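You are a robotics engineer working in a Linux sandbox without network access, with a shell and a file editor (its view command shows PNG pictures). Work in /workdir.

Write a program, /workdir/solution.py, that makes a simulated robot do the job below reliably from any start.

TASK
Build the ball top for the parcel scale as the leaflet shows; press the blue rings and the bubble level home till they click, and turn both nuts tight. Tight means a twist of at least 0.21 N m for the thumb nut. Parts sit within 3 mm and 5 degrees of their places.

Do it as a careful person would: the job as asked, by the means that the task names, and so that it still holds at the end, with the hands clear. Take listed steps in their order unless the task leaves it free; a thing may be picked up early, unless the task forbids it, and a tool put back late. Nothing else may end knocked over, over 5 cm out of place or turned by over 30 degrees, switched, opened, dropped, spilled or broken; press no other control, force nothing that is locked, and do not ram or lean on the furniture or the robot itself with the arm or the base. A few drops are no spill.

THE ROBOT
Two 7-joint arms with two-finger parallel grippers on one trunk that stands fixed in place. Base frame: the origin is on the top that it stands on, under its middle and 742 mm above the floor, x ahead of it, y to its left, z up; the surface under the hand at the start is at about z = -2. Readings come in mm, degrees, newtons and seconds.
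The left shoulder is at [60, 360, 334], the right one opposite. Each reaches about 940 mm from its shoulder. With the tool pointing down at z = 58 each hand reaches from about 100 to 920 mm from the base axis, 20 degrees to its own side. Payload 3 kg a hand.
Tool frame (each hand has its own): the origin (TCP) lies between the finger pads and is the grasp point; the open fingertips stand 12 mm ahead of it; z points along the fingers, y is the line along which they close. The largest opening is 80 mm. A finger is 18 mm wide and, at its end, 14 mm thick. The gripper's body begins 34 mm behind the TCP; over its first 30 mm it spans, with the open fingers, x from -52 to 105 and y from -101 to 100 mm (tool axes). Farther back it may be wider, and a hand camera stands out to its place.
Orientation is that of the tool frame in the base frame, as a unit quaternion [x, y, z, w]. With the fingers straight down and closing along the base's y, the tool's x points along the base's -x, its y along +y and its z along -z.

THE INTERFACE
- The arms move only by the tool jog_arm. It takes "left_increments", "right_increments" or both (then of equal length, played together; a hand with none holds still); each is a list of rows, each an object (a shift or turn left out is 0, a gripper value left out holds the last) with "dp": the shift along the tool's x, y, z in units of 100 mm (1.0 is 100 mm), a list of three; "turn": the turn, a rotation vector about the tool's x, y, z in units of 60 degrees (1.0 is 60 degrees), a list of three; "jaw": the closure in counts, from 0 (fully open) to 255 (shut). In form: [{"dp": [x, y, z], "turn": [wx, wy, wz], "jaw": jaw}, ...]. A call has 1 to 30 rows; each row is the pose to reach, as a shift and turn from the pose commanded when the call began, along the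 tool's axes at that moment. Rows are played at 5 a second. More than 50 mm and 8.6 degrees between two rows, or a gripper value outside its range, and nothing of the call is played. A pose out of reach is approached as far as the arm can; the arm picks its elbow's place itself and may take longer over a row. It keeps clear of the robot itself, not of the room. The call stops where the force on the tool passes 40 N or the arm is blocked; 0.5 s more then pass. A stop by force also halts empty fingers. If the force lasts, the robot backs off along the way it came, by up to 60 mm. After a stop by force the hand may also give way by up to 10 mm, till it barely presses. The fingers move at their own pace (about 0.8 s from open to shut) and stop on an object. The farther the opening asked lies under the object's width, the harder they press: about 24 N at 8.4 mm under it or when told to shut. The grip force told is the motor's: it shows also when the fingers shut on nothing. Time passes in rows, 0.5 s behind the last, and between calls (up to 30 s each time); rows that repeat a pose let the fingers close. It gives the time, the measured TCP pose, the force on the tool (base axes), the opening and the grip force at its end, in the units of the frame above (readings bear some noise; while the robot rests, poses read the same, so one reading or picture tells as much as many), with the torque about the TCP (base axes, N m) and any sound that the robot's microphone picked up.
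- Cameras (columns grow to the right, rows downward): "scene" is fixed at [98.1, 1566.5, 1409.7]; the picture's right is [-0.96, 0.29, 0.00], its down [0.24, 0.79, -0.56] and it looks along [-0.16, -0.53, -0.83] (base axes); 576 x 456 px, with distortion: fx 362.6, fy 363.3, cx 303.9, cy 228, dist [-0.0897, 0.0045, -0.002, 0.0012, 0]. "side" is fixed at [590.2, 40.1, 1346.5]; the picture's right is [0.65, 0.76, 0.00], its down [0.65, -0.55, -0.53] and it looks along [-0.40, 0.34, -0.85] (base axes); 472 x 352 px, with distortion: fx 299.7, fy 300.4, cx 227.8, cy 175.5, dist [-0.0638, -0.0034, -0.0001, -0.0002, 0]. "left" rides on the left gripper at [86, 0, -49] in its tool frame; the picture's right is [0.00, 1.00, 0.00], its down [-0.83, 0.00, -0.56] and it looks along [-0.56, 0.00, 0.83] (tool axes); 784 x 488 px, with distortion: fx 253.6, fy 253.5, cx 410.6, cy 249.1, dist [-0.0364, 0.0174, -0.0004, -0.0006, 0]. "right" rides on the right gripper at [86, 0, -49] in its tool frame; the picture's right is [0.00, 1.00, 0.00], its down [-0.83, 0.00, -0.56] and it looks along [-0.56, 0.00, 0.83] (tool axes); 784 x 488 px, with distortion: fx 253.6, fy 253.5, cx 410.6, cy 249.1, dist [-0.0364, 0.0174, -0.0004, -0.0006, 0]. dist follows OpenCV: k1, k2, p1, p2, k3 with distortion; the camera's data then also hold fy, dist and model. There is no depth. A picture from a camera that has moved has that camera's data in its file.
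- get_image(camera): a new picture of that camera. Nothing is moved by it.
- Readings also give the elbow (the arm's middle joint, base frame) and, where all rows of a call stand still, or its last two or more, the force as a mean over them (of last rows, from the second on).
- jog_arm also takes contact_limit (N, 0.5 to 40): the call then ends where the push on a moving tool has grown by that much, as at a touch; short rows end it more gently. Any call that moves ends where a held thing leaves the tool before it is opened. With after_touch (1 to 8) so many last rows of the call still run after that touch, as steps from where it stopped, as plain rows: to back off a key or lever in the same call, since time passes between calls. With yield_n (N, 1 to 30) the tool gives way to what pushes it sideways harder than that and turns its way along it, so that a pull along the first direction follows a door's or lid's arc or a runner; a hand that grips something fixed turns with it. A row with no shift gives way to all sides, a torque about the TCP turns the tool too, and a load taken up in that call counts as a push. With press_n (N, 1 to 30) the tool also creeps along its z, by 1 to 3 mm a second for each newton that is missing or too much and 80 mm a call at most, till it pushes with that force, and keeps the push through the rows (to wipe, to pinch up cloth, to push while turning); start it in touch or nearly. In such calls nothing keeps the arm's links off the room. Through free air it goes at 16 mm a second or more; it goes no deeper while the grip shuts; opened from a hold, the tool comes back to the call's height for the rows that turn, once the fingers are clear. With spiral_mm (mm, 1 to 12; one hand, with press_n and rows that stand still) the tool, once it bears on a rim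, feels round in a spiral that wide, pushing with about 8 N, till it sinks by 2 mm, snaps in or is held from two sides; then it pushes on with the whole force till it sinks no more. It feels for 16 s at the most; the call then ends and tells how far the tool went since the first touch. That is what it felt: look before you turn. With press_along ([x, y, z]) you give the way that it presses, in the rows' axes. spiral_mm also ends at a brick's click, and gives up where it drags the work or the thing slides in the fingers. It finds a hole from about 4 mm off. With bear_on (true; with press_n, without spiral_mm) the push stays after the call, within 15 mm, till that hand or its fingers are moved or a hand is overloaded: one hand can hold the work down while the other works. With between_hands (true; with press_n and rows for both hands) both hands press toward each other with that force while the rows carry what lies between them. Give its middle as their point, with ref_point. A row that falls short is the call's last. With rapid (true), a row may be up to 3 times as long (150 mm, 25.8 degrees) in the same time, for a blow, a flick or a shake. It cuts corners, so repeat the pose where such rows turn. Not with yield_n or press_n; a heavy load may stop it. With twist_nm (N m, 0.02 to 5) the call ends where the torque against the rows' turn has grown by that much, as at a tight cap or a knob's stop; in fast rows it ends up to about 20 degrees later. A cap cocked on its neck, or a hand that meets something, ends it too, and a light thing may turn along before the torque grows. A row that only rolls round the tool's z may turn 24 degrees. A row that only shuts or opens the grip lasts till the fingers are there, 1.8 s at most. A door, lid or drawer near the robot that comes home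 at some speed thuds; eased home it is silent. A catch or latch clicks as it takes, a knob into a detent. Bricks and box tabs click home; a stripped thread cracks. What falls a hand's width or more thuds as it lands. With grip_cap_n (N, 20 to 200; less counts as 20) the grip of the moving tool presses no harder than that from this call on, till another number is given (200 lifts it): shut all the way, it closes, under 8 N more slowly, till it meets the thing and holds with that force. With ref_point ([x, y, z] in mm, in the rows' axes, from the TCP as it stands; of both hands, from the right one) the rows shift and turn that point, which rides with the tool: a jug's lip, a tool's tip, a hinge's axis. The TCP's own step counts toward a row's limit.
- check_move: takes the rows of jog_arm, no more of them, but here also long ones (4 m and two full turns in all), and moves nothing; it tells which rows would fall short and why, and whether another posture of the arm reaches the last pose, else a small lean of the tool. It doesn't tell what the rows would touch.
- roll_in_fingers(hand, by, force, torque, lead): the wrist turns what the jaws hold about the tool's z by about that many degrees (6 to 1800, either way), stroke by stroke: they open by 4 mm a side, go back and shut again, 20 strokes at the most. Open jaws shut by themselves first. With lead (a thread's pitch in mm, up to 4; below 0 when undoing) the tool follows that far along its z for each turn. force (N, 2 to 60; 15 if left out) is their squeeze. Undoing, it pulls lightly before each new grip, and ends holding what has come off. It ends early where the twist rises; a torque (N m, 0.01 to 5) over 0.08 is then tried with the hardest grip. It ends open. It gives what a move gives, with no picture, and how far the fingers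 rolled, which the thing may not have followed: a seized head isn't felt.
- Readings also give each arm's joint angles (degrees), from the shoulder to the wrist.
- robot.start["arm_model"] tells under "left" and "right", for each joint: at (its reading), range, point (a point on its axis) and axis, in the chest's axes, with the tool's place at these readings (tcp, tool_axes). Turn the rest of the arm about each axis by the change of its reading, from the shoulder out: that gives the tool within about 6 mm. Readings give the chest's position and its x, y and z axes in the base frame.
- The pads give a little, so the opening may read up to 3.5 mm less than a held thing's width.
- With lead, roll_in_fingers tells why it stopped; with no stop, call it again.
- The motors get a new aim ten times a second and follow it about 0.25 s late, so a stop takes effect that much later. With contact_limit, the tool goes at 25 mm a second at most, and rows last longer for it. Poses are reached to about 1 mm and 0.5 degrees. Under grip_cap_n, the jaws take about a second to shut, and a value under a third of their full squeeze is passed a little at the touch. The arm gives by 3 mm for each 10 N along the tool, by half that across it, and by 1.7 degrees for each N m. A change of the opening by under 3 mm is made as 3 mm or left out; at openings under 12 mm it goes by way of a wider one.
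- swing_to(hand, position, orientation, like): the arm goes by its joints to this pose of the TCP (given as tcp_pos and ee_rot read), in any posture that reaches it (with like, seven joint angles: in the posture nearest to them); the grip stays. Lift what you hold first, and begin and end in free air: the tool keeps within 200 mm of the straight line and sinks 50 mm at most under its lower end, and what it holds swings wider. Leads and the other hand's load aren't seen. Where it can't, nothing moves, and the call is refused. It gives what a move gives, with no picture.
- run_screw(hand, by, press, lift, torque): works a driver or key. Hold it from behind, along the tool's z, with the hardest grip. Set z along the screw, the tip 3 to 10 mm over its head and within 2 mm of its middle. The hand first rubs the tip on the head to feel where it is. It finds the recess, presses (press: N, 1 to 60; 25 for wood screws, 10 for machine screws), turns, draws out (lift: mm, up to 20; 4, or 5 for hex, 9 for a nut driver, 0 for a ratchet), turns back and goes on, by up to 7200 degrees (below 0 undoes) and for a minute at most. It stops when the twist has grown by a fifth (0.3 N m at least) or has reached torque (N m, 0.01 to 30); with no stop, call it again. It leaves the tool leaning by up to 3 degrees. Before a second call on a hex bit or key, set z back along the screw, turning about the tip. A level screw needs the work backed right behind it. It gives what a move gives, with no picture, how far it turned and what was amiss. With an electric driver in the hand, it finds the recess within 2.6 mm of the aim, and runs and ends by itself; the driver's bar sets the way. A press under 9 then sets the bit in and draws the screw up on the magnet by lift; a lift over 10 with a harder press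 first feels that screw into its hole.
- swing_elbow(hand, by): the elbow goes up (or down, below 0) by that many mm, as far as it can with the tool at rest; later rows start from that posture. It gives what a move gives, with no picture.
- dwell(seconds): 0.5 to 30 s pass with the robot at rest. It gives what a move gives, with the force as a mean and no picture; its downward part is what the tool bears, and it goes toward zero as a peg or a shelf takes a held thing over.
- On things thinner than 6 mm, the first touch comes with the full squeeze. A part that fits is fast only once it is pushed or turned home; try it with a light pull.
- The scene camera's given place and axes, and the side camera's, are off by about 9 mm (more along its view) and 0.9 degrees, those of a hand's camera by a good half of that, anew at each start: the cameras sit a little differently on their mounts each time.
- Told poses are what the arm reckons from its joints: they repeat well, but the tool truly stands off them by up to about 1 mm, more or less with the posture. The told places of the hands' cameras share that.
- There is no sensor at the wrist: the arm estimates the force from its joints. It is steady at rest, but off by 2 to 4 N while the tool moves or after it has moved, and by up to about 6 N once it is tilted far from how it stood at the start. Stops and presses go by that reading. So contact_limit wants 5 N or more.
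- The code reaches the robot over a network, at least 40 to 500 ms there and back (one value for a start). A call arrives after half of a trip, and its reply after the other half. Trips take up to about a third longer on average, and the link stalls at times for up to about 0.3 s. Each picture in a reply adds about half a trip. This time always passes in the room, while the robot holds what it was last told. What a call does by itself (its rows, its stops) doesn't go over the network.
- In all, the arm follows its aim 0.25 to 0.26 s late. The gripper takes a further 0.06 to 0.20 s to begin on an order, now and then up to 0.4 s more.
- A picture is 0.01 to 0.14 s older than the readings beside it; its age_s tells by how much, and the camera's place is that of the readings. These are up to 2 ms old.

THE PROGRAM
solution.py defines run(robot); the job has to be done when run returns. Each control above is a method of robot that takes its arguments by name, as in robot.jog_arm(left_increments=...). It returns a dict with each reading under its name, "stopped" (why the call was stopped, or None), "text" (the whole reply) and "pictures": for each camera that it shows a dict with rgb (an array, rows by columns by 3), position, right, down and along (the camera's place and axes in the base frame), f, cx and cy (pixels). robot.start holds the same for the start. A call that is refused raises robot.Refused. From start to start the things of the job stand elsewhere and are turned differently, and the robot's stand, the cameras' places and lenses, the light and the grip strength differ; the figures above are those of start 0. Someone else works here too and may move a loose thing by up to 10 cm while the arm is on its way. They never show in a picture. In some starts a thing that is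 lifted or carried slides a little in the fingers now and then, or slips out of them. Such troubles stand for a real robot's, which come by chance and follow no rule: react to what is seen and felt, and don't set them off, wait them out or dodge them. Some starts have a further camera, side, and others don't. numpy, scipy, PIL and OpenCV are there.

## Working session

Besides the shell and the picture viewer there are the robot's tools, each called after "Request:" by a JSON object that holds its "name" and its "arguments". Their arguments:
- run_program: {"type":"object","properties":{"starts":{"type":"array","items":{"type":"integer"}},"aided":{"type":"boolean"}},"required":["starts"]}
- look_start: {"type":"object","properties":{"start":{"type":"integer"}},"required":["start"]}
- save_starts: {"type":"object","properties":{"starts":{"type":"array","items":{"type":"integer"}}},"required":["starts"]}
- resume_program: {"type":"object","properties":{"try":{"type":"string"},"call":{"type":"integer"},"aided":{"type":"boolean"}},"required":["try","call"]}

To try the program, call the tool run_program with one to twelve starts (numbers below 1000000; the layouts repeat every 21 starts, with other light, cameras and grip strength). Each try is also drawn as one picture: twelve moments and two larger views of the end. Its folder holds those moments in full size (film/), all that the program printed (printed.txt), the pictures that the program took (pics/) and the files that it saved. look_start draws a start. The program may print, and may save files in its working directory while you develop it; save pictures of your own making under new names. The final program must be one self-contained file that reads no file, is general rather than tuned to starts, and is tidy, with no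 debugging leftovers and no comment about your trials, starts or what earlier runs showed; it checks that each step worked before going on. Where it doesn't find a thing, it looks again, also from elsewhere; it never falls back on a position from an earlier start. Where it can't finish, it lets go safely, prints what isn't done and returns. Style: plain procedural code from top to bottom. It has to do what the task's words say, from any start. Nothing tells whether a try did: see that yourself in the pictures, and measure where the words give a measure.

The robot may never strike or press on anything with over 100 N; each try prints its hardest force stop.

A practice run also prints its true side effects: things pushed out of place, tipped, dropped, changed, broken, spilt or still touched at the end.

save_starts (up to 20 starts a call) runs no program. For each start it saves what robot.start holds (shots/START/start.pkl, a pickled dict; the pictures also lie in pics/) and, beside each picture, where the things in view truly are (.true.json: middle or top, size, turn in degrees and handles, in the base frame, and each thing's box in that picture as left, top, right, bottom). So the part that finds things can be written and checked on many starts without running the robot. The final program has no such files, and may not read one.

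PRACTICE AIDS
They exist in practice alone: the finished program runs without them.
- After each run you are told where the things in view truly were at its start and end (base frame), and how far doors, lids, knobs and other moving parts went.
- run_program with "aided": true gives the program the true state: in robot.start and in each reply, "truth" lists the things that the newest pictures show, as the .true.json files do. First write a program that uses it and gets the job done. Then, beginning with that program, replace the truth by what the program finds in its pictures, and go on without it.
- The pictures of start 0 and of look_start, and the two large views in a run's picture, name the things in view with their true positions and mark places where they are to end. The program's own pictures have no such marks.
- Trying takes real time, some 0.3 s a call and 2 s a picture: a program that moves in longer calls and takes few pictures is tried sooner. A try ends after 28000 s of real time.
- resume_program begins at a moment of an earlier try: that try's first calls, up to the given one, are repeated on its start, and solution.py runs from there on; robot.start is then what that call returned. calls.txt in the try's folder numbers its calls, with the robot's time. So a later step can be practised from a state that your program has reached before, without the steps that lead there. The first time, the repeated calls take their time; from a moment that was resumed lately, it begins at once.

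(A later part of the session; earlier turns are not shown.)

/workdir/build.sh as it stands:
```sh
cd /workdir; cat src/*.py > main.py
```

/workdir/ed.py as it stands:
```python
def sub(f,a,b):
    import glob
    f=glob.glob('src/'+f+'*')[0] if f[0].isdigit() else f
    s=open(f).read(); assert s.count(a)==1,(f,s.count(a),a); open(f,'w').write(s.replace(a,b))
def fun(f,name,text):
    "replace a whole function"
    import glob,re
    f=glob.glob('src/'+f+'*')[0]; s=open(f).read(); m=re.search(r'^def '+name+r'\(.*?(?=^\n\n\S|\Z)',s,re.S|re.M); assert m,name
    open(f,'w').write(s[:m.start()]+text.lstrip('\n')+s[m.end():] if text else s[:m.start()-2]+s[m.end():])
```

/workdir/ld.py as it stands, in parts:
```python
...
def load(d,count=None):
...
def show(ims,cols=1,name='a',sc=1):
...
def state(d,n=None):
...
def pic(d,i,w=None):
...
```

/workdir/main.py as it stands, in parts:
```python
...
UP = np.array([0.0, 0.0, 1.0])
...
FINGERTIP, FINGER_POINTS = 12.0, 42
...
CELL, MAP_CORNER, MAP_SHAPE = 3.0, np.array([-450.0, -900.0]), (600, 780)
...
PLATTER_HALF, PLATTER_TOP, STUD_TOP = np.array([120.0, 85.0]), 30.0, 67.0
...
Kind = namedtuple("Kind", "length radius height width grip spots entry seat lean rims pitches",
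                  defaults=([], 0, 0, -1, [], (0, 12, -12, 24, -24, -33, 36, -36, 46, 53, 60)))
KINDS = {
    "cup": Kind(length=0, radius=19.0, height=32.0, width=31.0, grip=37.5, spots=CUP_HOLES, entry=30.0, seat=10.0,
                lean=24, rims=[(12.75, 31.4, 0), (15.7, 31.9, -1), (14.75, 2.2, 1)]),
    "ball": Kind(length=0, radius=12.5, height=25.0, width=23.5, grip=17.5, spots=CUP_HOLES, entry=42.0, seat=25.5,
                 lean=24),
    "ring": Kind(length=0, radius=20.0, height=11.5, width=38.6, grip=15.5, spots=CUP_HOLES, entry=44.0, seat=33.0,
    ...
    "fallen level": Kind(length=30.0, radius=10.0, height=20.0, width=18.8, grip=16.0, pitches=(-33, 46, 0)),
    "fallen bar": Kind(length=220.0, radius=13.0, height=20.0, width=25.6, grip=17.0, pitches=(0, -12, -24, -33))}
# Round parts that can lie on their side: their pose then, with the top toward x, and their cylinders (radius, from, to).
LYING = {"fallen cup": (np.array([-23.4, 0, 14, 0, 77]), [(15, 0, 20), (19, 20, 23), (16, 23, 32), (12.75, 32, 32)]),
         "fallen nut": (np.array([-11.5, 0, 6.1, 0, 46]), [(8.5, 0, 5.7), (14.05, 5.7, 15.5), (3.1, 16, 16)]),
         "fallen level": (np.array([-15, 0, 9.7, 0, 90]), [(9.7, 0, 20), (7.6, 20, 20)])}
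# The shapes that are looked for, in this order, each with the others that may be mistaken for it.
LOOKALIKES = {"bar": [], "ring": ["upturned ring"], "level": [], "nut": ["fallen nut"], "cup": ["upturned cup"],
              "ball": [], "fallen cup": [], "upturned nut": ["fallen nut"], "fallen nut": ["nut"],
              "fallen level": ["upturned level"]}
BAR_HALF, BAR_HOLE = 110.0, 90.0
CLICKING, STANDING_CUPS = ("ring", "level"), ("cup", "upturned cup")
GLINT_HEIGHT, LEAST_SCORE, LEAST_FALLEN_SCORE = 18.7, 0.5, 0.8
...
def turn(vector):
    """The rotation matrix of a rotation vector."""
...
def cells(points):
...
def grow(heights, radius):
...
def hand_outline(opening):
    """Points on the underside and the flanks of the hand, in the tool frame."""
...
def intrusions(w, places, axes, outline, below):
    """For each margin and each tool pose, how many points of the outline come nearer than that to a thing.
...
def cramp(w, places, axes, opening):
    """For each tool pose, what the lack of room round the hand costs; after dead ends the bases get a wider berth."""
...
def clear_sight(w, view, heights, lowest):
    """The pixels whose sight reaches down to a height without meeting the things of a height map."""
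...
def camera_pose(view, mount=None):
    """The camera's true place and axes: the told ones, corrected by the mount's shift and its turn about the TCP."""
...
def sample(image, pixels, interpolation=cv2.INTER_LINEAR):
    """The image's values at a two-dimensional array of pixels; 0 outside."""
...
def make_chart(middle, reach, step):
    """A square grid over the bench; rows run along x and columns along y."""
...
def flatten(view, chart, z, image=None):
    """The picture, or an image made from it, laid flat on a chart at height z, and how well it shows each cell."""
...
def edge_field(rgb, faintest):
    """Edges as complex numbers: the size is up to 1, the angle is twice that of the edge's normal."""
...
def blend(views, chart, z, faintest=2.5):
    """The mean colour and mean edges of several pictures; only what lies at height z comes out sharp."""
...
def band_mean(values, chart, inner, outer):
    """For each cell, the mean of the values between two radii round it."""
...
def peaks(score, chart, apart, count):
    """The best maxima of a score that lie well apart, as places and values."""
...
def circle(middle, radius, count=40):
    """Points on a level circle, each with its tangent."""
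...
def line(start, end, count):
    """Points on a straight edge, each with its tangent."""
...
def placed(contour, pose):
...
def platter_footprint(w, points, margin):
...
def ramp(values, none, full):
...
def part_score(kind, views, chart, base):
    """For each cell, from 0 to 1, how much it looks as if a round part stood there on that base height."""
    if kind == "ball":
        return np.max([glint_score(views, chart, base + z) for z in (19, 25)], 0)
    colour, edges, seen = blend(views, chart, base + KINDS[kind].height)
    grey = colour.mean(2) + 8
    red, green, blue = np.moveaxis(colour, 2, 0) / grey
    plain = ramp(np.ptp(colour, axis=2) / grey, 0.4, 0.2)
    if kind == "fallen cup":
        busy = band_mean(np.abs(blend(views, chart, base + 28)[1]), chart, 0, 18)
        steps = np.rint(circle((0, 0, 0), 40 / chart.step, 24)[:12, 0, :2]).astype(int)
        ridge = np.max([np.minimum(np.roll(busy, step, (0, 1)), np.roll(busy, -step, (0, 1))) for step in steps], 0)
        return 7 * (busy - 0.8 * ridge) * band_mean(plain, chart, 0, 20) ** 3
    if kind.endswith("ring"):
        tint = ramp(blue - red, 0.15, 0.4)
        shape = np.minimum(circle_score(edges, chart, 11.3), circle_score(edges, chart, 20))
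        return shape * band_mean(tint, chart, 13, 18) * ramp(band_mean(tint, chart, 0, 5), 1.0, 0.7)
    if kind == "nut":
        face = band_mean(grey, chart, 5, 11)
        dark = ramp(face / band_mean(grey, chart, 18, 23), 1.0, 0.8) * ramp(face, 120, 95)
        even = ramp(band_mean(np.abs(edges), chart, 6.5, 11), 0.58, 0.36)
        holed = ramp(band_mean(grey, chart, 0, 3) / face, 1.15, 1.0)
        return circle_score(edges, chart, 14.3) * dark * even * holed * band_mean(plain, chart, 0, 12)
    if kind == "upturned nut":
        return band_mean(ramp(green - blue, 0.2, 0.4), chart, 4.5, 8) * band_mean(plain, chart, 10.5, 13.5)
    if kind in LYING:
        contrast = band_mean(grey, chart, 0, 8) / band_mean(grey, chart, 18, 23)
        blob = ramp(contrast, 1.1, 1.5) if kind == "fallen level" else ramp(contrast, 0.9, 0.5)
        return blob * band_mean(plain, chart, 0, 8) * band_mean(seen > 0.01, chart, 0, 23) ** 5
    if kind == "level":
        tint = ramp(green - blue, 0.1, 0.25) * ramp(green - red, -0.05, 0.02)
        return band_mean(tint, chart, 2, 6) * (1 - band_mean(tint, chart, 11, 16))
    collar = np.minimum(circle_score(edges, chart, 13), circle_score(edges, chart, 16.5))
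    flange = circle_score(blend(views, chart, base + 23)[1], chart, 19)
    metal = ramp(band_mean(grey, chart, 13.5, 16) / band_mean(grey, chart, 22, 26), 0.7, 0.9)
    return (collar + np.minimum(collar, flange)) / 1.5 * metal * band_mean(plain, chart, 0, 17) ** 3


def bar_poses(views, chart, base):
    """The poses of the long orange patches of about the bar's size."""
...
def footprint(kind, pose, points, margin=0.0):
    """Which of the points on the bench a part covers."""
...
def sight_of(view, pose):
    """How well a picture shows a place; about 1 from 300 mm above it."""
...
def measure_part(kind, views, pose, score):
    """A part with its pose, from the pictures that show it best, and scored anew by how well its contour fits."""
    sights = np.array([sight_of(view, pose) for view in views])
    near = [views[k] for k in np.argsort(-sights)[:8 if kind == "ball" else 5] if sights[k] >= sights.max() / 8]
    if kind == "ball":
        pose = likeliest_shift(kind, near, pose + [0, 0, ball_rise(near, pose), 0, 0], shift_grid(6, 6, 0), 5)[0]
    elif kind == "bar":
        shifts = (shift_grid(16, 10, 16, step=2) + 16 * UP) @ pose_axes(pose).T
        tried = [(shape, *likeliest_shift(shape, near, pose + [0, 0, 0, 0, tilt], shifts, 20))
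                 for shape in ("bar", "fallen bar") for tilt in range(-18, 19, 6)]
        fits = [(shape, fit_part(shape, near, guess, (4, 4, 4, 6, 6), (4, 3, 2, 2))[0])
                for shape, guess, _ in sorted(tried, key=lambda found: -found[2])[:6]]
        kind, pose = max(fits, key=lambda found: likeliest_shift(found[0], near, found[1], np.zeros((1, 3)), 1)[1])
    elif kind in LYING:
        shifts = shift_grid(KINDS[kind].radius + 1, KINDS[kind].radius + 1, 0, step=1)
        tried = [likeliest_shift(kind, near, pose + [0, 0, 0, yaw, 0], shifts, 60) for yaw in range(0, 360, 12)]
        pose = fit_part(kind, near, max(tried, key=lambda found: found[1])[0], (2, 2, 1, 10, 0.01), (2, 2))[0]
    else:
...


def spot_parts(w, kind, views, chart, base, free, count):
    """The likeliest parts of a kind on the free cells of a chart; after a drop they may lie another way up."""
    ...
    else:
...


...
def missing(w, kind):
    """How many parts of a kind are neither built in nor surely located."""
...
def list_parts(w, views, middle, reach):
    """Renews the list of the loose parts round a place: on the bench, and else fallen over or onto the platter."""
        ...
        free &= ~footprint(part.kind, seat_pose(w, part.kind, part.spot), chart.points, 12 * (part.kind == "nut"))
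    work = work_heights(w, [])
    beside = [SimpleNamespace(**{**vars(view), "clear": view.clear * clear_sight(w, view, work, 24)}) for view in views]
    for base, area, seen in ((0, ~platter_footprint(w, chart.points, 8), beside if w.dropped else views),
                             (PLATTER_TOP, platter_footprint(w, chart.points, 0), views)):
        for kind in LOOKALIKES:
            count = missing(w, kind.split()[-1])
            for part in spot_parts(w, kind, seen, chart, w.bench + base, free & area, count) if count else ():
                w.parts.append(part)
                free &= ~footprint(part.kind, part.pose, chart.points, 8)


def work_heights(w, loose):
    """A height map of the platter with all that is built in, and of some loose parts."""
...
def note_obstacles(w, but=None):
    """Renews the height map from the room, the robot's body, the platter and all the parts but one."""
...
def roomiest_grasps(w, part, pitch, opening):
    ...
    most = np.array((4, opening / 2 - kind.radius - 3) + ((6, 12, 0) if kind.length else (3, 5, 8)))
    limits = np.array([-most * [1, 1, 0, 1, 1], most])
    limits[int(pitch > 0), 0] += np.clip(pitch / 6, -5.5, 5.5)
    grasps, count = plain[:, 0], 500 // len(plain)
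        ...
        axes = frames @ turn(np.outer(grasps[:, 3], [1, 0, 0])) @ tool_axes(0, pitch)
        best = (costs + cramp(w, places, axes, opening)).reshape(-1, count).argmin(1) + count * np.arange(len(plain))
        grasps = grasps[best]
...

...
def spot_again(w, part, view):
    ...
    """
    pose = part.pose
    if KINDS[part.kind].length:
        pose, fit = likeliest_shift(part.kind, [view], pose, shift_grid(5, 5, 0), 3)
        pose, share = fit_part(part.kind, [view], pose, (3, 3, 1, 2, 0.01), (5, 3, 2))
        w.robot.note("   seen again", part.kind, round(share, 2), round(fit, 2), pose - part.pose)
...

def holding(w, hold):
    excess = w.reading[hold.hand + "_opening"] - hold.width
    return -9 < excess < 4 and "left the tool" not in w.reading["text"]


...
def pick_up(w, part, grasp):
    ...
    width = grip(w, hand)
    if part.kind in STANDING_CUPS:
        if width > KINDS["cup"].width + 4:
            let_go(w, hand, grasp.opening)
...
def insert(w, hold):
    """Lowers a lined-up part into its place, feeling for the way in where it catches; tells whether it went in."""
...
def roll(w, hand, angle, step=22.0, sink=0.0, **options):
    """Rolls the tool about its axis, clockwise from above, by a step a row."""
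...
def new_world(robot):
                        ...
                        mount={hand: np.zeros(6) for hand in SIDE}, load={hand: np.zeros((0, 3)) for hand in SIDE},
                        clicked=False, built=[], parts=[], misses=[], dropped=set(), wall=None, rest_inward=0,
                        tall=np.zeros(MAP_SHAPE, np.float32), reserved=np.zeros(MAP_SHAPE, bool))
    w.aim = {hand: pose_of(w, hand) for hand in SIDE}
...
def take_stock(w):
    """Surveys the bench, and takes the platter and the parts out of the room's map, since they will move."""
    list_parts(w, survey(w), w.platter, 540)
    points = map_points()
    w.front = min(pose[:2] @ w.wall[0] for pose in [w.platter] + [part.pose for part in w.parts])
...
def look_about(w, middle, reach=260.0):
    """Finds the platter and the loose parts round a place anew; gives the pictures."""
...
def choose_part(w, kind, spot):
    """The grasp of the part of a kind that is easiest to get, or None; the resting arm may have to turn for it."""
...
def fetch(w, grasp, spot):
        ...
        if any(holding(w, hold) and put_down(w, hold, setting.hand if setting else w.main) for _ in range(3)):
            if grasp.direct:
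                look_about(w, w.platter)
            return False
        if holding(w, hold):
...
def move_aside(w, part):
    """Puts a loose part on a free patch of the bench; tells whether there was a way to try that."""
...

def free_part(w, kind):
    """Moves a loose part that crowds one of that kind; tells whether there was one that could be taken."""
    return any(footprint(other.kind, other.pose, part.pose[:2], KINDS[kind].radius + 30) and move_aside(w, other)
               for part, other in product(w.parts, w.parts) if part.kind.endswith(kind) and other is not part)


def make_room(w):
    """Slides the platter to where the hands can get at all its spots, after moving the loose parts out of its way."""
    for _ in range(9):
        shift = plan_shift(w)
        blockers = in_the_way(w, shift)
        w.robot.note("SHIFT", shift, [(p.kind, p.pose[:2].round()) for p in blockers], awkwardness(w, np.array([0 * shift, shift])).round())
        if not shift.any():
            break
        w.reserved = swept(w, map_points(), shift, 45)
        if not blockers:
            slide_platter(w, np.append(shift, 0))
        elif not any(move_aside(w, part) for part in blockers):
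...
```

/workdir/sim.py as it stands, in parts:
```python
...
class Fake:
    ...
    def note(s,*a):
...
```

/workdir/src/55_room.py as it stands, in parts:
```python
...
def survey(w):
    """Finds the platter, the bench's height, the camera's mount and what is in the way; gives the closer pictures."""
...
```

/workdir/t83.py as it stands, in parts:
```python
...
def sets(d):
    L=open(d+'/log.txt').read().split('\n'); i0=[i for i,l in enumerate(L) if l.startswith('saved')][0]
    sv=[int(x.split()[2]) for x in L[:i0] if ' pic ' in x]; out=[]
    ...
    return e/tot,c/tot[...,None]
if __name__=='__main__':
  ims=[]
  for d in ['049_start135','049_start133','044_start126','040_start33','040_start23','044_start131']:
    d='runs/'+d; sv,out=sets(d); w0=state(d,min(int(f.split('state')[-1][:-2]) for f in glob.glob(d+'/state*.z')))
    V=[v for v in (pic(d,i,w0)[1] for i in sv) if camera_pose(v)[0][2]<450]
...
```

View /workdir/v/a.png

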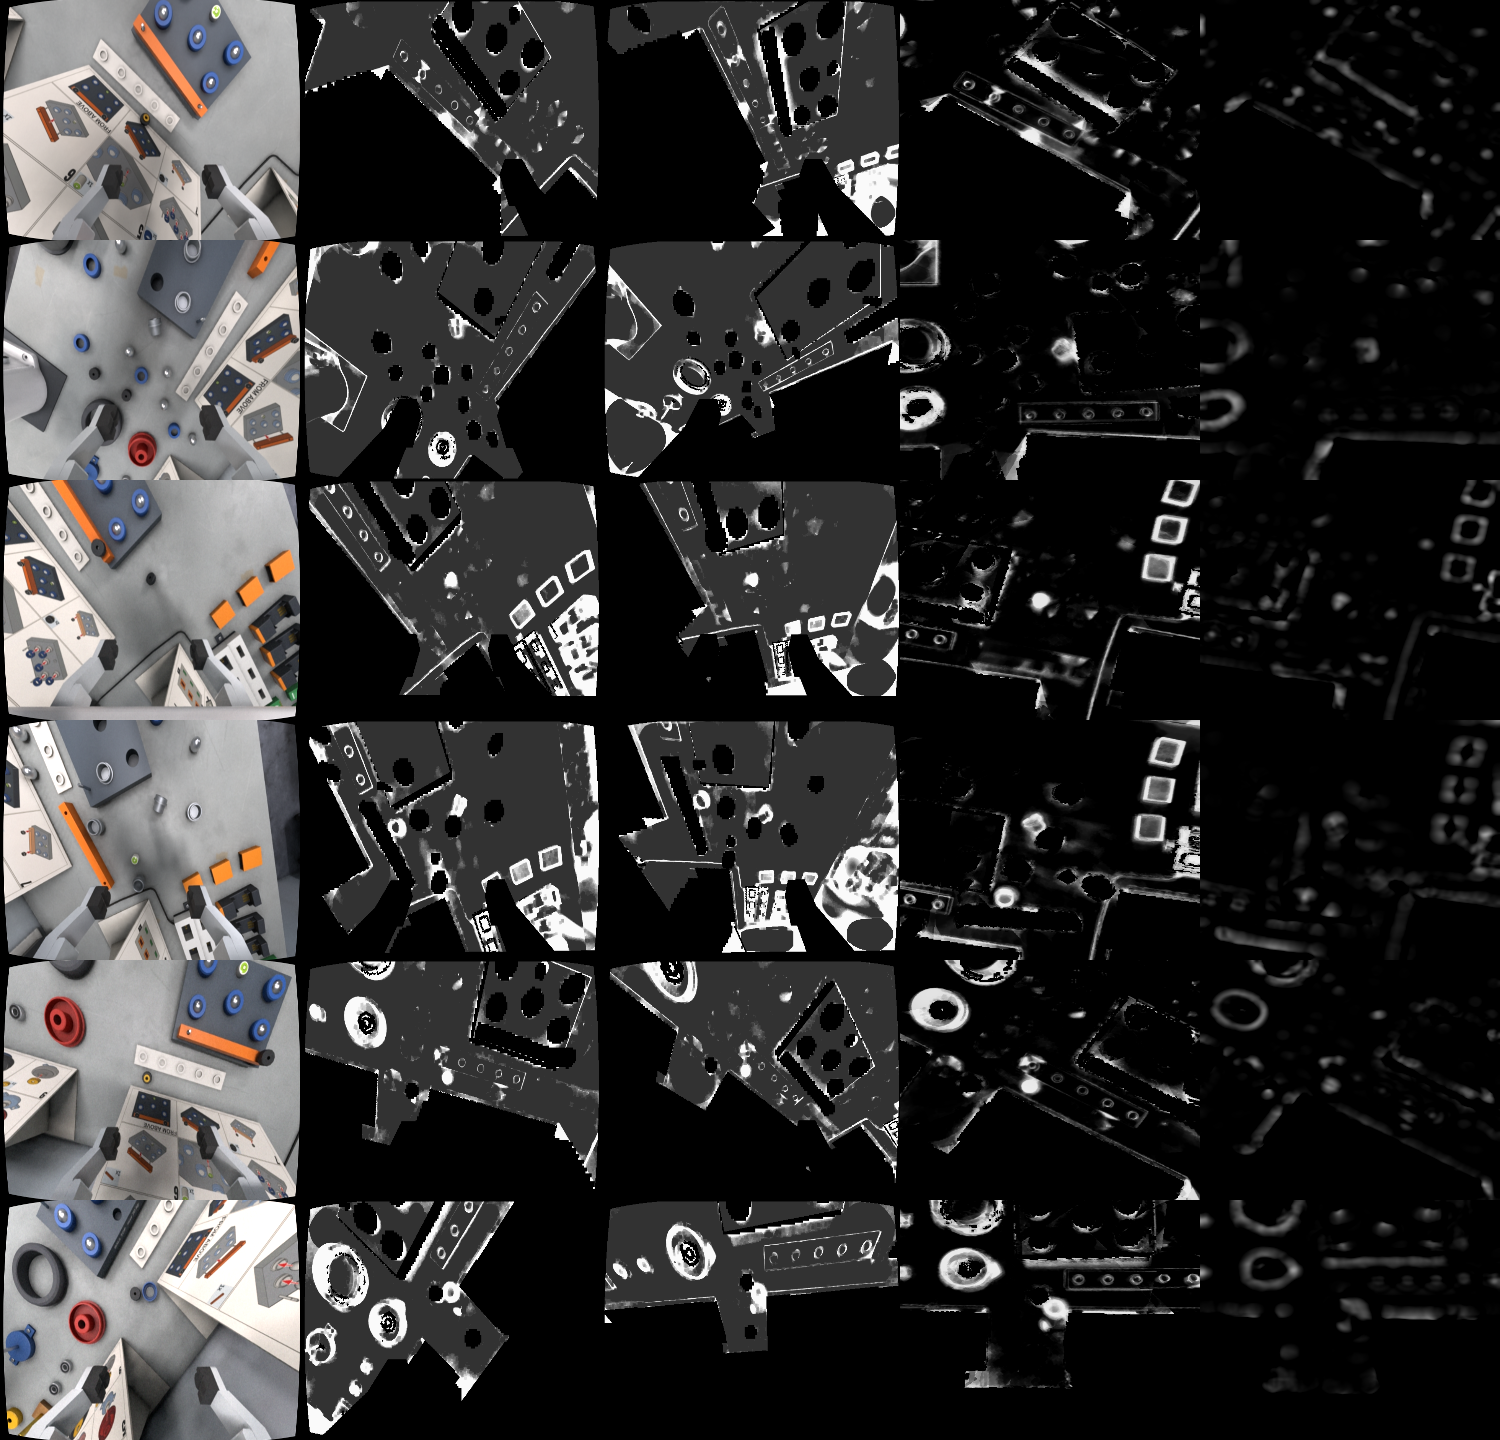

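```bash
cd /workdir && cat > t84.py <<'E'
from t83 import *
def masked(w, views, heights, lowest):
    return [SimpleNamespace(**{**vars(view), "clear": view.clear * clear_sight(w, view, heights, lowest)}) for view in views]
def texture(w, views, chart, base):
    layers, total = 0, 0.02
    for view in masked(w, views, grow(work_heights(w, w.parts), 3), base + 1):
        rgb, weight = flatten(view, chart, w.bench + base + 10)
        layers, total = layers + np.dstack([rgb.min(2), np.abs(edge_field(rgb, 4))]) * weight[..., None], total + weight
    return layers[..., 0] / (total - 0.0199), layers[..., 1] / total, total > 0.1
def note_backdrop(w, views):
    chart = make_chart(w.platter, 720, 1.25)
    grey, edges, seen = texture(w, views, chart, 0)
    near, wide = np.ones((3, 3)), np.ones((31, 31))
    w.backdrop = chart.points[0, 0], np.dstack([cv2.erode(grey * seen, near), np.where(seen, cv2.dilate(edges, near), cv2.dilate(cv2.erode(edges,np.ones((2,2))), wide))])
def novelty(w, views, chart, base):
    grey, edges, seen = texture(w, views, chart, base)
    before = sample(w.backdrop[1], (chart.points - w.backdrop[0])[..., ::-1] / 1.25) * (not base)
    fresh = np.maximum(ramp(edges - 1.3 * before[..., 1].clip(.08), 0, 0.5), ramp(before[..., 0] - grey, 45, 70))
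    return fresh * seen * (w.room[cells(chart.points)] < 25)
if __name__=='__main__':
  ims=[]
  for d,R,k in [('049_start135',14,-1),('049_start133',19,-1),('044_start126',14,-1),('040_start33',19,-1),('040_start23',14,-1),('044_start131',20,0)]:
    d='runs/'+d; sv,out=sets(d); w0=state(d,min(int(f.split('state')[-1][:-2]) for f in glob.glob(d+'/state*.z')))
    V=[v for v in (pic(d,i,w0)[1] for i in sv) if camera_pose(v)[0][2]<450]; t=time.time(); note_backdrop(w0,V); print(time.time()-t); pickle.dump(w0.backdrop,open(d+'/backdrop.pkl','wb'))
    for n,p,ids in [out[k]]:
        w=state(d,n); w.backdrop=w0.backdrop; ch=make_chart(p,280,1.25); vs=[pic(d,i,w)[1] for i in ids]
        t=time.time(); m=novelty(w,vs,ch,0); m2=novelty(w,vs,ch,30)*platter_footprint(w,ch.points,0); s=band_mean(m,ch,0,R); s2=band_mean(m2,ch,0,R);  print(time.time()-t,np.c_[peaks(s,ch,30,3)].round(2).tolist(),np.c_[peaks(s2,ch,30,1)].round(2).tolist())
        ims+=[cv2.resize(np.float32(x),(240,240)) for x in (vs[0].rgb*1.3,m*255,m2*255)]
  show(ims,6)
E
python t84.py
```

```text
2.385476589202881
0.5262811183929443 [[669.15, 380.15, 0.93], [421.85, 137.45, 0.73], [835.34, 694.59, 0.45]] [[529.04, 611.89, 0.32]]
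2.3464736938476562
0.509333610534668 [[312.51, -14.36, 0.88], [342.8, -15.7, 0.29], [68.52, 0.52, 0.19]] [[273.32, 51.78, 0.63]]
2.477400302886963
0.5413386821746826 [[455.25, 676.94, 0.53], [411.19, 974.91, 0.35], [486.13, 678.6, 0.19]] [[322.67, 477.43, 0.19]]
2.3720436096191406
0.5306916236877441 [[534.95, 813.78, 0.86], [357.24, 867.16, 0.85], [508.75, 814.82, 0.36]] [[398.17, 683.37, 0.64]]
2.4788262844085693
0.5174257755279541 [[529.97, 172.77, 1.0], [791.72, 489.25, 0.44], [237.29, 99.59, 0.31]] [[417.14, 478.95, 0.39]]
2.1723175048828125
0.5545411109924316 [[519.96, 85.67, 0.72], [328.05, -203.68, 0.32], [475.9, 232.22, 0.26]] [[381.44, 136.6, 0.43]]
```

View /workdir/v/a.png

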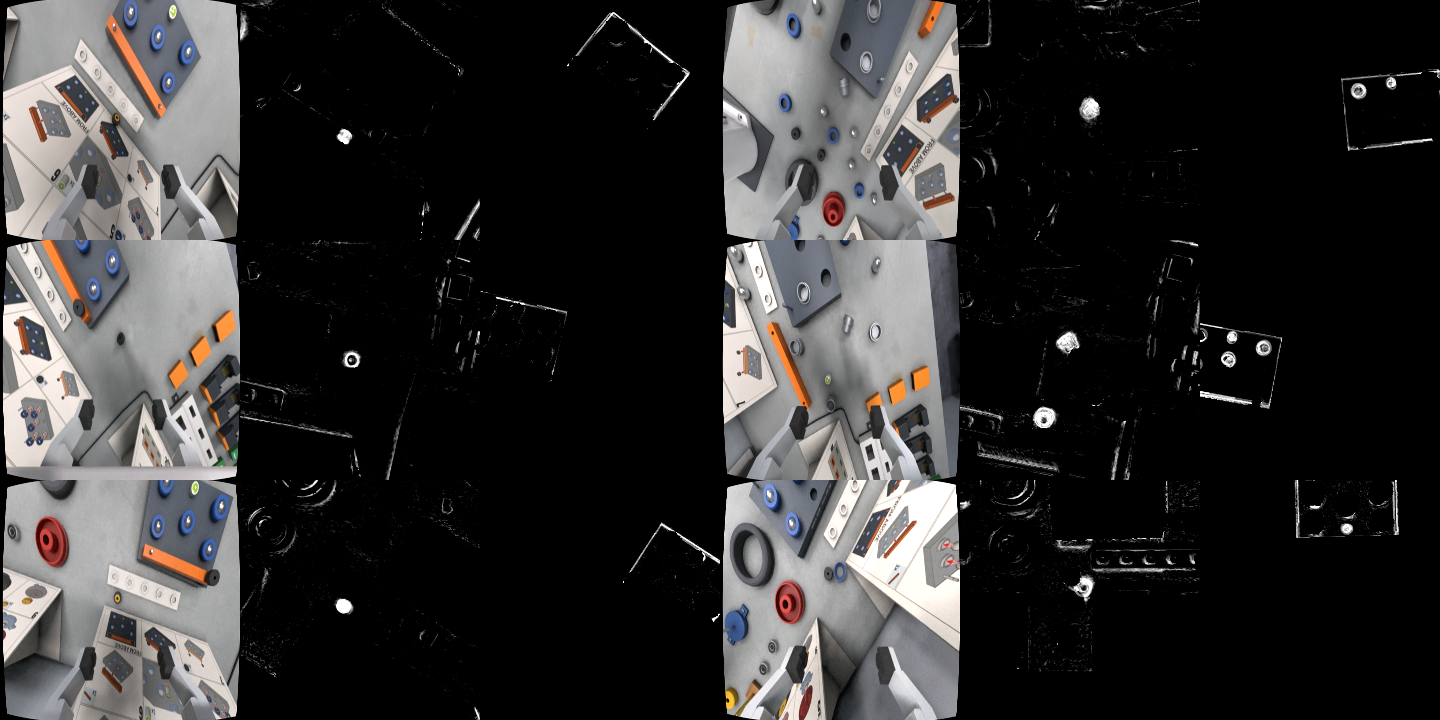

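```bash
cd /workdir && cat > /tmp/e.py <<'E'
import sys; sys.path.insert(0,'/workdir')
from ed import *
sub('00','''pitches=(0, -12, -24, -33))}
''','''pitches=(0, -12, -24, -33))}
# A stray part lies any way up. It is gripped wherever there is room and put on a free patch, where it settles.
STRAYS = {"stray " + kind: Kind(length=0, radius=radius, height=2 * radius, width=0.0, grip=15.5)
          for kind, radius in (("cup", 22.0), ("ball", 13.0), ("ring", 21.0), ("level", 13.0), ("nut", 15.0))}
KINDS.update(STRAYS)
''')
sub('00','''# The shapes that are looked for, in this order, each with the others that may be mistaken for it.
LOOKALIKES = {"bar": [], "ring": ["upturned ring"], "level": [], "nut": ["fallen nut"], "cup": ["upturned cup"],
              "ball": [], "fallen cup": [], "upturned nut": ["fallen nut"], "fallen nut": ["nut"],
              "fallen level": ["upturned level"]}
''','''# The shapes that are looked for, in this order, and the others that may be mistaken for them.
UPRIGHT = ("bar", "ring", "level", "nut", "cup", "ball")
TUMBLED = ("fallen cup", "upturned nut", "fallen nut", "fallen level")
LOOKALIKES = {"ring": "upturned ring", "cup": "upturned cup", "nut": "fallen nut", "upturned nut": "fallen nut",
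              "fallen nut": "nut", "fallen level": "upturned level"}
''')
sub('60','''    if kind == "fallen cup":
        busy = band_mean(np.abs(blend(views, chart, base + 28)[1]), chart, 0, 18)
        steps = np.rint(circle((0, 0, 0), 40 / chart.step, 24)[:12, 0, :2]).astype(int)
        ridge = np.max([np.minimum(np.roll(busy, step, (0, 1)), np.roll(busy, -step, (0, 1))) for step in steps], 0)
        return 7 * (busy - 0.8 * ridge) * band_mean(plain, chart, 0, 20) ** 3
''','')
sub('60','''    if kind in LYING:
        contrast = band_mean(grey, chart, 0, 8) / band_mean(grey, chart, 18, 23)
        blob = ramp(contrast, 1.1, 1.5) if kind == "fallen level" else ramp(contrast, 0.9, 0.5)
        return blob * band_mean(plain, chart, 0, 8) * band_mean(seen > 0.01, chart, 0, 23) ** 5
''','')
sub('60','''    colour, edges, seen = blend(views, chart, base + KINDS[kind].height)''','''    if kind in LYING or kind in STRAYS:
        return 1
    colour, edges, _ = blend(views, chart, base + KINDS[kind].height)''')
sub('60','''    sights = np.array([sight_of(view, pose) for view in views])
''','''    if kind in STRAYS:
        return SimpleNamespace(kind=kind, pose=pose, score=score)
    sights = np.array([sight_of(view, pose) for view in views])
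''')
fun('60','spot_parts','''def spot_parts(w, kind, views, chart, base, likely, count):
    """The likeliest parts of a kind on the likely cells of a chart; after a drop they may lie another way up."""
    if kind == "bar":
        rough = [(pose, 1) for pose in bar_poses(views, chart, base)]
    else:
        places, scores = peaks(part_score(kind, views, chart, base) * likely, chart, 1.4 * KINDS[kind].radius, count + 4)
        rough = [(np.array([*place, base, 0, 0]), score) for place, score in zip(places, scores)]
    shapes = [kind, LOOKALIKES[kind]] if kind in LOOKALIKES and kind.split()[-1] in w.dropped else [kind]
    found = [max((measure_part(shape, views, pose, score) for shape in shapes),
                 key=lambda part: part.score + 0.07 * (part.kind == kind))
             for pose, score in rough if score > LEAST_SCORE]
    w.robot.note("   spotted", kind, round(base), [(*p[:2].round().tolist(), round(float(s), 2)) for p, s in rough if s > 0.3], [(p.kind, p.pose.round().tolist(), round(float(p.score), 2)) for p in found]) if (" " in kind or kind in w.dropped) and rough and rough[0][1] > 0.3 else 0
    found = [part for part in found if part.score > (LEAST_FALLEN_SCORE if kind in TUMBLED else LEAST_SCORE)]
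    return sorted(found, key=lambda part: -part.score)[:count]


def masked(w, views, heights, lowest):
    return [SimpleNamespace(**{**vars(view), "clear": view.clear * clear_sight(w, view, heights, lowest)})
            for view in views]


def texture(w, views, chart, base):
    """For each cell just over the bench or the platter, past all known parts: its shade, its edges and if it shows."""
    sums, total = 0, 1e-6
    for view in masked(w, views, grow(work_heights(w, w.parts), 3), base + 1):
        rgb, weight = flatten(view, chart, w.bench + base + 10)
        sums, total = sums + weight * [rgb.min(2), np.abs(edge_field(rgb, 4))], total + weight
    return *(sums / total), total > 0.08


def note_backdrop(w, views, base):
    """Keeps the darkest and lightest shade and the edges that each cell has with no part on it."""
    shade, edges, seen = texture(w, views, make_chart(w.platter, 170 if base else 720, 1.25), base)
    near, wide = np.ones((3, 3)), np.ones((31, 31))
    edges = np.where(seen, cv2.dilate(edges, near), cv2.dilate(cv2.erode(edges, np.ones((2, 2))), wide))
    shades = cv2.erode(np.where(seen, shade, 0), near), cv2.dilate(np.where(seen, shade, 255), near)
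    w.backdrops[base] = w.platter, np.dstack([*shades, edges.clip(0.08)]).astype(np.float16)


def novelty(w, views, chart, base):
    """For each cell of the bench or the platter, from 0 to 1, how much it looks as if something new lay there."""
    (platter, backdrop), (shade, edges, seen) = w.backdrops[base], texture(w, views, chart, base)
    now = w.platter if base else platter
    offsets = (chart.points - now[:2]) @ turn([0, 0, now[3] - platter[3]])[:2, :2]
    darkest, lightest, known = np.moveaxis(sample(backdrop, offsets[..., ::-1] / 1.25 + len(backdrop) // 2), 2, 0)
    fresh = np.maximum(ramp(edges - 1.3 * known, 0, 0.5), ramp(np.maximum(darkest - shade, shade - lightest), 45, 70))
    clutter = np.maximum(w.room - 11, grow(w.room * (w.room < 100) * (grow(w.tall, 15) == 0), 9))
    fresh *= seen & (known > 0) & (clutter[cells(chart.points)] < 14)
    return cv2.morphologyEx(cv2.morphologyEx(fresh, cv2.MORPH_OPEN, np.ones((3, 3))), cv2.MORPH_CLOSE, np.ones((13, 13)))
''')
sub('60','''    work = work_heights(w, [])
    beside = [SimpleNamespace(**{**vars(view), "clear": view.clear * clear_sight(w, view, work, 24)}) for view in views]
    for base, area, seen in ((0, ~platter_footprint(w, chart.points, 8), beside if w.dropped else views),
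                             (PLATTER_TOP, platter_footprint(w, chart.points, 0), views)):
        for kind in LOOKALIKES:
            count = missing(w, kind.split()[-1])
            for part in spot_parts(w, kind, seen, chart, w.bench + base, free & area, count) if count else ():
                w.parts.append(part)
                free &= ~footprint(part.kind, part.pose, chart.points, 8)
''','''    beside = masked(w, views, work_heights(w, []), 24) if w.dropped else views
    for shapes in (UPRIGHT, TUMBLED, STRAYS) if w.dropped else [UPRIGHT]:
        for base, kind in product((0, PLATTER_TOP), shapes):
            count = missing(w, kind.split()[-1])
            if not count:
                continue
            likely = free & (platter_footprint(w, chart.points, 0) if base else ~platter_footprint(w, chart.points, 8))
            if kind not in UPRIGHT:
                fresh = band_mean(novelty(w, views, chart, base), chart, 0, KINDS[kind].radius)
                likely = likely * (fresh if kind in STRAYS else ramp(fresh, 0.1, 0.7))
            for part in spot_parts(w, kind, views if base else beside, chart, w.bench + base, likely, count):
                w.parts.append(part)
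                free &= ~footprint(part.kind, part.pose, chart.points, 8)
''')
sub('90','dropped=set(), wall=None, rest_inward=0,\n','dropped=set(), backdrops={}, wall=None,\n')
sub('90','tall=np.zeros(MAP_SHAPE, np.float32), reserved','rest_inward=0, tall=np.zeros(MAP_SHAPE, np.float32), reserved')
sub('90','''    list_parts(w, survey(w), w.platter, 540)
''','''    views = survey(w)
    list_parts(w, views, w.platter, 540)
    for base in (0, PLATTER_TOP):
        note_backdrop(w, views, base)
''')
E
python /tmp/e.py && sh build.sh; sed -n 55,104p src/55_room.py
cat > t85.py <<'E'
from t83 import *
import os
def prep(d,n=None):
    sv,out=sets(d); w=state(d,n)
    if not w.backdrops:
        if not os.path.exists(d+'/bd.pkl'):
            w0=state(d,min(int(f.split('state')[-1][:-2]) for f in glob.glob(d+'/state*.z')))
            V=[v for v in (pic(d,i,w0)[1] for i in sv) if camera_pose(v)[0][2]<450]
            for b in (0,30): note_backdrop(w0,V,b)
            pickle.dump(w0.backdrops,open(d+'/bd.pkl','wb'))
        w.backdrops=pickle.load(open(d+'/bd.pkl','rb'))
    return w
def after(d,k):
    n,p,ids=sets(d)[1][k]; w=prep(d,n); w.robot.note=print
    L=open(d+'/log.txt').read().split('\n'); i=[i for i,l in enumerate(L) if l.startswith(f'{n} ')][0]; s=[l for l in L[:i] if l.startswith('STEP')][-1]
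    home=np.array(s[s.index('[')+1:s.index(']')].split(),float); kind=s.split()[1].lstrip('FUS'); w.dropped={kind}
    near=min((q for q in w.parts if q.kind.endswith(kind)),key=lambda q:np.linalg.norm(q.pose[:3]-home)); w.parts=[q for q in w.parts if q is not near]
    vs=[pic(d,i,w)[1] for i in ids]; t=time.time(); list_parts(w,vs,p,260); note_obstacles(w)
    print('==',d,round(time.time()-t),[(q.kind,q.pose.round().tolist(),round(float(q.score),2)) for q in w.parts if q.kind.endswith(kind)])
    return w,kind
if __name__=='__main__':
  for d,k in [('049_start135',-1),('049_start133',-1),('044_start126',-1),('040_start33',-1),('040_start23',-1),('044_start131',0)]: after('runs/'+d,k)
E
python t85.py | cut -c1-330
```

```text
            own, foot, height = own[weight > 0.3], unit([-plane[1], plane[0]]), spots @ plane[:2] + plane[2]
            ends, top = np.percentile(own[:, :2] @ foot, [0.3, 99.7]), np.percentile(own[:, 2], 99.95)
            inset = np.minimum(spots @ foot - ends[0], ends[1] - spots @ foot)
            within = (inset > 0) & (height > -4) & (height < top + 80 * (inset > 50))
            boards[within] = np.maximum(boards, np.clip(height, 4, top + 5))[within]
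    return boards


def find_wall(w, views, points):
    """The wall's normal and distance: the edge where it meets the bench, or else the line behind all points.

    The top of the shadow at the wall's foot may show as a clearer edge, five cells behind the true one.
    """
    chart = make_chart(w.platter, 750, CELL)
    edges = blend(views, chart, w.bench, faintest=2.0)[1]
    taken = np.zeros(MAP_SHAPE, np.float32)
    taken[cells(points)] = 1
    things = map_points()[(taken > 0) & (cv2.blur(taken, (5, 5)) > 0.2)] - w.platter[:2]
    lines = []
    for angle in np.radians(w.ahead + np.arange(-15, 15.1, 0.25)):
        normal = np.array([np.cos(angle), np.sin(angle)])
        hindmost = np.sort(things @ normal)[-15:][0]
        band = np.rint(((chart.points - w.platter[:2]) @ normal - hindmost) / CELL).astype(int) + 9
        near = (band >= 0) & (band < 50)
        length = np.bincount(band[near], np.maximum((edges[near] * np.exp(-2j * angle)).real - 0.2, 0), 50) * CELL
        best = 5 + length[5:].argmax()
        if length[best] > 60:
            true = best - 5 * (length[best - 5] > length[best] / 3)
            lines.append((length[best], hindmost + (true - 9) * CELL, normal))
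        else:
            lines.append((-hindmost, hindmost, normal))
    w.dbg, depth, normal = max(lines, key=lambda found: found[0])
    return normal, depth + normal @ w.platter[:2]


def map_room(w, views):
    """Makes a height map of all that stands on the bench, and of the wall behind it."""
    eyes = [camera_pose(view)[0] for view in views]
    clouds = [stereo_points(w, views[i], views[j]) for i in range(len(views)) for j in range(i)
              if 50 < np.linalg.norm(eyes[i] - eyes[j]) < 130 + 0.22 * eyes[i][2] and abs(eyes[i][2] - eyes[j][2]) < 80]
    clouds = [c[(c[:, 2] > w.bench - 8) & (np.linalg.norm(c[:, :2] - w.platter[:2], axis=1) < 900)] for c in clouds]
    points, votes = np.vstack(clouds), count_votes(clouds)
    w.tall = find_boards(w, points[votes >= 2])
    points = points[votes >= np.where(points[:, 2] > w.bench + 40, 4, 3)]
    for hand in SIDE:
        points = points[np.linalg.norm((points - shoulder(hand))[:, :2], axis=1) > 75 + 0.4 * points[:, 2]]
    w.room = np.zeros(MAP_SHAPE, np.float32)
    np.maximum.at(w.room, cells(points), points[:, 2] - w.bench)
    w.room = np.where(grow(w.tall, 9) > 0, w.tall, w.room)
    for view in views:
   spotted nut -8 [(772.0, 487.0, 0.31)] []
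   spotted upturned nut -8 [(665.0, 382.0, 0.78)] [('upturned nut', [665.0, 383.0, -7.0, -0.0, -0.0], 0.89)]
== runs/049_start135 4 [('nut', [629.0, 100.0, -8.0, -0.0, 0.0], 1.07), ('upturned nut', [665.0, 383.0, -7.0, -0.0, -0.0], 0.89)]
   spotted cup -4 [(454.0, 138.0, 0.46), (461.0, -72.0, 0.46), (461.0, 34.0, 0.42), (462.0, -18.0, 0.41), (460.0, 86.0, 0.39)] []
   spotted cup 26 [(320.0, 203.0, 0.76), (269.0, 197.0, 0.43)] [('cup', [320.0, 203.0, 26.0, -0.0, -0.0], 0.57)]
== runs/049_start133 3 [('cup', [320.0, 203.0, 26.0, -0.0, -0.0], 0.57)]
   spotted nut -1 [(463.0, 677.0, 0.85)] [('fallen nut', [463.0, 674.0, -1.0, 266.0, 0.0], 0.97)]
== runs/044_start126 4 [('fallen nut', [463.0, 674.0, -1.0, 266.0, 0.0], 0.97)]
   spotted cup -3 [(535.0, 812.0, 0.91), (291.0, 929.0, 0.84), (509.0, 985.0, 0.77), (538.0, 697.0, 0.45), (529.0, 648.0, 0.39), (234.0, 826.0, 0.35)] [('cup', [535.0, 812.0, -3.0, -0.0, -0.0], 0.97), ('cup', [291.0, 929.0, -3.0, -0.0, -0.0], 0.95), ('cup', [510.0, 986.0, -3.0, -0.0, 0.0], 0.87)]
   spotted fallen cup -3 [(357.0, 867.0, 1.0), (375.0, 867.0, 0.67), (356.0, 894.0, 0.36)] [('fallen cup', [354.0, 863.0, -3.0, 215.0, 0.0], 1.25), ('fallen cup', [354.0, 863.0, -3.0, 215.0, 0.0], 1.25)]
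== runs/040_start33 14 [('cup', [535.0, 812.0, -3.0, -0.0, -0.0], 0.97), ('cup', [291.0, 929.0, -3.0, -0.0, -0.0], 0.95), ('cup', [510.0, 986.0, -3.0, -0.0, 0.0], 0.87), ('fallen cup', [354.0, 863.0, -3.0, 215.0, 0.0], 1.25)]
   spotted upturned nut -5 [(531.0, 172.0, 0.96)] [('upturned nut', [531.0, 172.0, -5.0, -0.0, -0.0], 1.18)]
== runs/040_start23 4 [('upturned nut', [531.0, 172.0, -5.0, -0.0, -0.0], 1.18)]
   spotted ring -1 [(521.0, 82.0, 0.53)] [('upturned ring', [523.0, 82.0, -1.0, 0.0, -0.0], 0.98)]
== runs/044_start131 1 [('upturned ring', [523.0, 82.0, -1.0, 0.0, -0.0], 0.98)]
```

```bash
cd /workdir && cat > /tmp/e.py <<'E'
import sys; sys.path.insert(0,'/workdir')
from ed import *
sub('60','''            if kind not in UPRIGHT:
''','''            if w.backdrops and (base or kind not in UPRIGHT):
''')
sub('60','''                w.parts.append(part)
                free &=''','''                if not any(np.linalg.norm(other.pose[:3] - part.pose[:3]) < 15 for other in w.parts):
                    w.parts.append(part)
                free &=''')
# strays
sub('70','''    limits = np.array([-most * [1, 1, 0, 1, 1], most])
''','''    most[2] += 15 * (part.kind in STRAYS)
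    limits = np.array([-most * [1, 1, 0, 1, 1], most])
''')
sub('70','''        best = (costs + cramp(w, places, axes, opening))''','''        for between in range(12, int(opening), 20) if part.kind in STRAYS else ():
            costs += 2 * intrusions(w, places, axes, hand_outline(between)[:FINGER_POINTS], 0)[0]
        best = (costs + cramp(w, places, axes, opening))''')
sub('70','''    pose = part.pose
    if KINDS[part.kind].length:''','''    pose = part.pose
    if part.kind in STRAYS:
        return pose
    if KINDS[part.kind].length:''')
fun('70','holding','''def holding(w, hold):
    least, most = (8, 50) if hold.kind in STRAYS else (hold.width - 9, hold.width + 4)
    return least < w.reading[hold.hand + "_opening"] < most and "left the tool" not in w.reading["text"]
''')
sub('70','''    if part.kind in STANDING_CUPS:
        if width''','''    if part.kind in STRAYS:
        hold.width = width
    if part.kind in STANDING_CUPS:
        if width''')
sub('90','''            if grasp.direct:
                look_about(w, w.platter)
''','''            if grasp.direct or hold.kind in STRAYS:
                look_about(w, w.platter if grasp.direct else w.parts[-1].pose)
''')
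fun('90','free_part','''def free_part(w, kind):
    """Moves a part of that kind by any grip, or else a loose part that crowds it; tells whether there was a way."""
    for part in [part for part in w.parts if part.kind.endswith(kind)]:
        crowding = [other for other in w.parts if other is not part
                    and footprint(other.kind, other.pose, part.pose[:2], KINDS[kind].radius + 30)]
        if any(move_aside(w, other) for other in crowding):
            return True
        if part.kind in LYING:
            middle = placed(line(0 * UP, KINDS[kind].height * UP, 1), LYING[part.kind][0])
            part.pose[:2] = placed(middle, part.pose)[0, 0, :2]
        if kind != "bar":
            part.kind = "stray " + kind
            w.dropped.add(kind)
            if move_aside(w, part):
                return True
    return False
''')
E
python /tmp/e.py && sh build.sh
cat > t86.py <<'E'
from t85 import *
import main
def fake(w,g,spot): print('FETCH',g.part.kind,g.part.pose,g.hand,g.cost,g.opening,'pitch',round(np.degrees(np.arcsin(g.axes[2,0]))),g.dbg)
main.fetch=fake
for d,k in [('049_start135',-1),('049_start133',-1)]:
    w,kind=after('runs/'+d,k); w.parts=[p for p in w.parts if p.kind!=kind]; t=time.time()
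    g=choose_part(w,kind,KINDS[kind].spots[-1]); print(time.time()-t)
    if g: fake(w,g,None)
    print(free_part(w,kind),time.time()-t)
E
python t86.py | cut -c1-300
```

```text
   spotted nut -8 [(772.0, 487.0, 0.31)] []
   spotted upturned nut -8 [(665.0, 382.0, 0.78)] [('upturned nut', [665.0, 383.0, -7.0, -0.0, -0.0], 0.89)]
== runs/049_start135 5 [('nut', [629.0, 100.0, -8.0, -0.0, 0.0], 1.07), ('upturned nut', [665.0, 383.0, -7.0, -0.0, -0.0], 0.89)]
5.07480263710022
FETCH upturned nut [664.7  382.66  -7.39  -0.    -0.  ] left 31.712588186031972 35.0 pitch 36 (array([  1,   0,  19,   0, 144]), 0, [np.int64(1), np.int64(4)], array([ 0.,  0., 80.]))
FETCH stray nut [664.7  382.66  -7.39  -0.    -0.  ] left 27.759425618216888 42.0 pitch -12 (array([  0,   0,  31,   1, 331]), 0, [np.int64(2), np.int64(2)], array([ 0.,  0., 80.]))
True 12.082781791687012
   spotted cup -4 [(454.0, 138.0, 0.46), (461.0, -72.0, 0.46), (461.0, 34.0, 0.42), (462.0, -18.0, 0.41), (460.0, 86.0, 0.39)] []
   spotted fallen cup -4 [(314.0, -15.0, 1.0), (330.0, -15.0, 0.85)] [('fallen cup', [309.0, -9.0, -3.0, 135.0, 0.0], 1.14), ('fallen cup', [309.0, -8.0, -3.0, 135.0, 0.0], 1.15)]
== runs/049_start133 14 [('fallen cup', [309.0, -8.0, -3.0, 135.0, 0.0], 1.15)]
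8.293631076812744
FETCH stray cup [314.39 -13.95  -3.48 135.18   0.  ] left 10.577198653927047 56.0 pitch 0 (array([  0,   0,  16,   0, 140]), 0, [np.int64(4), np.int64(5)], array([ 0.,  0., 80.]))
True 10.388077020645142
```

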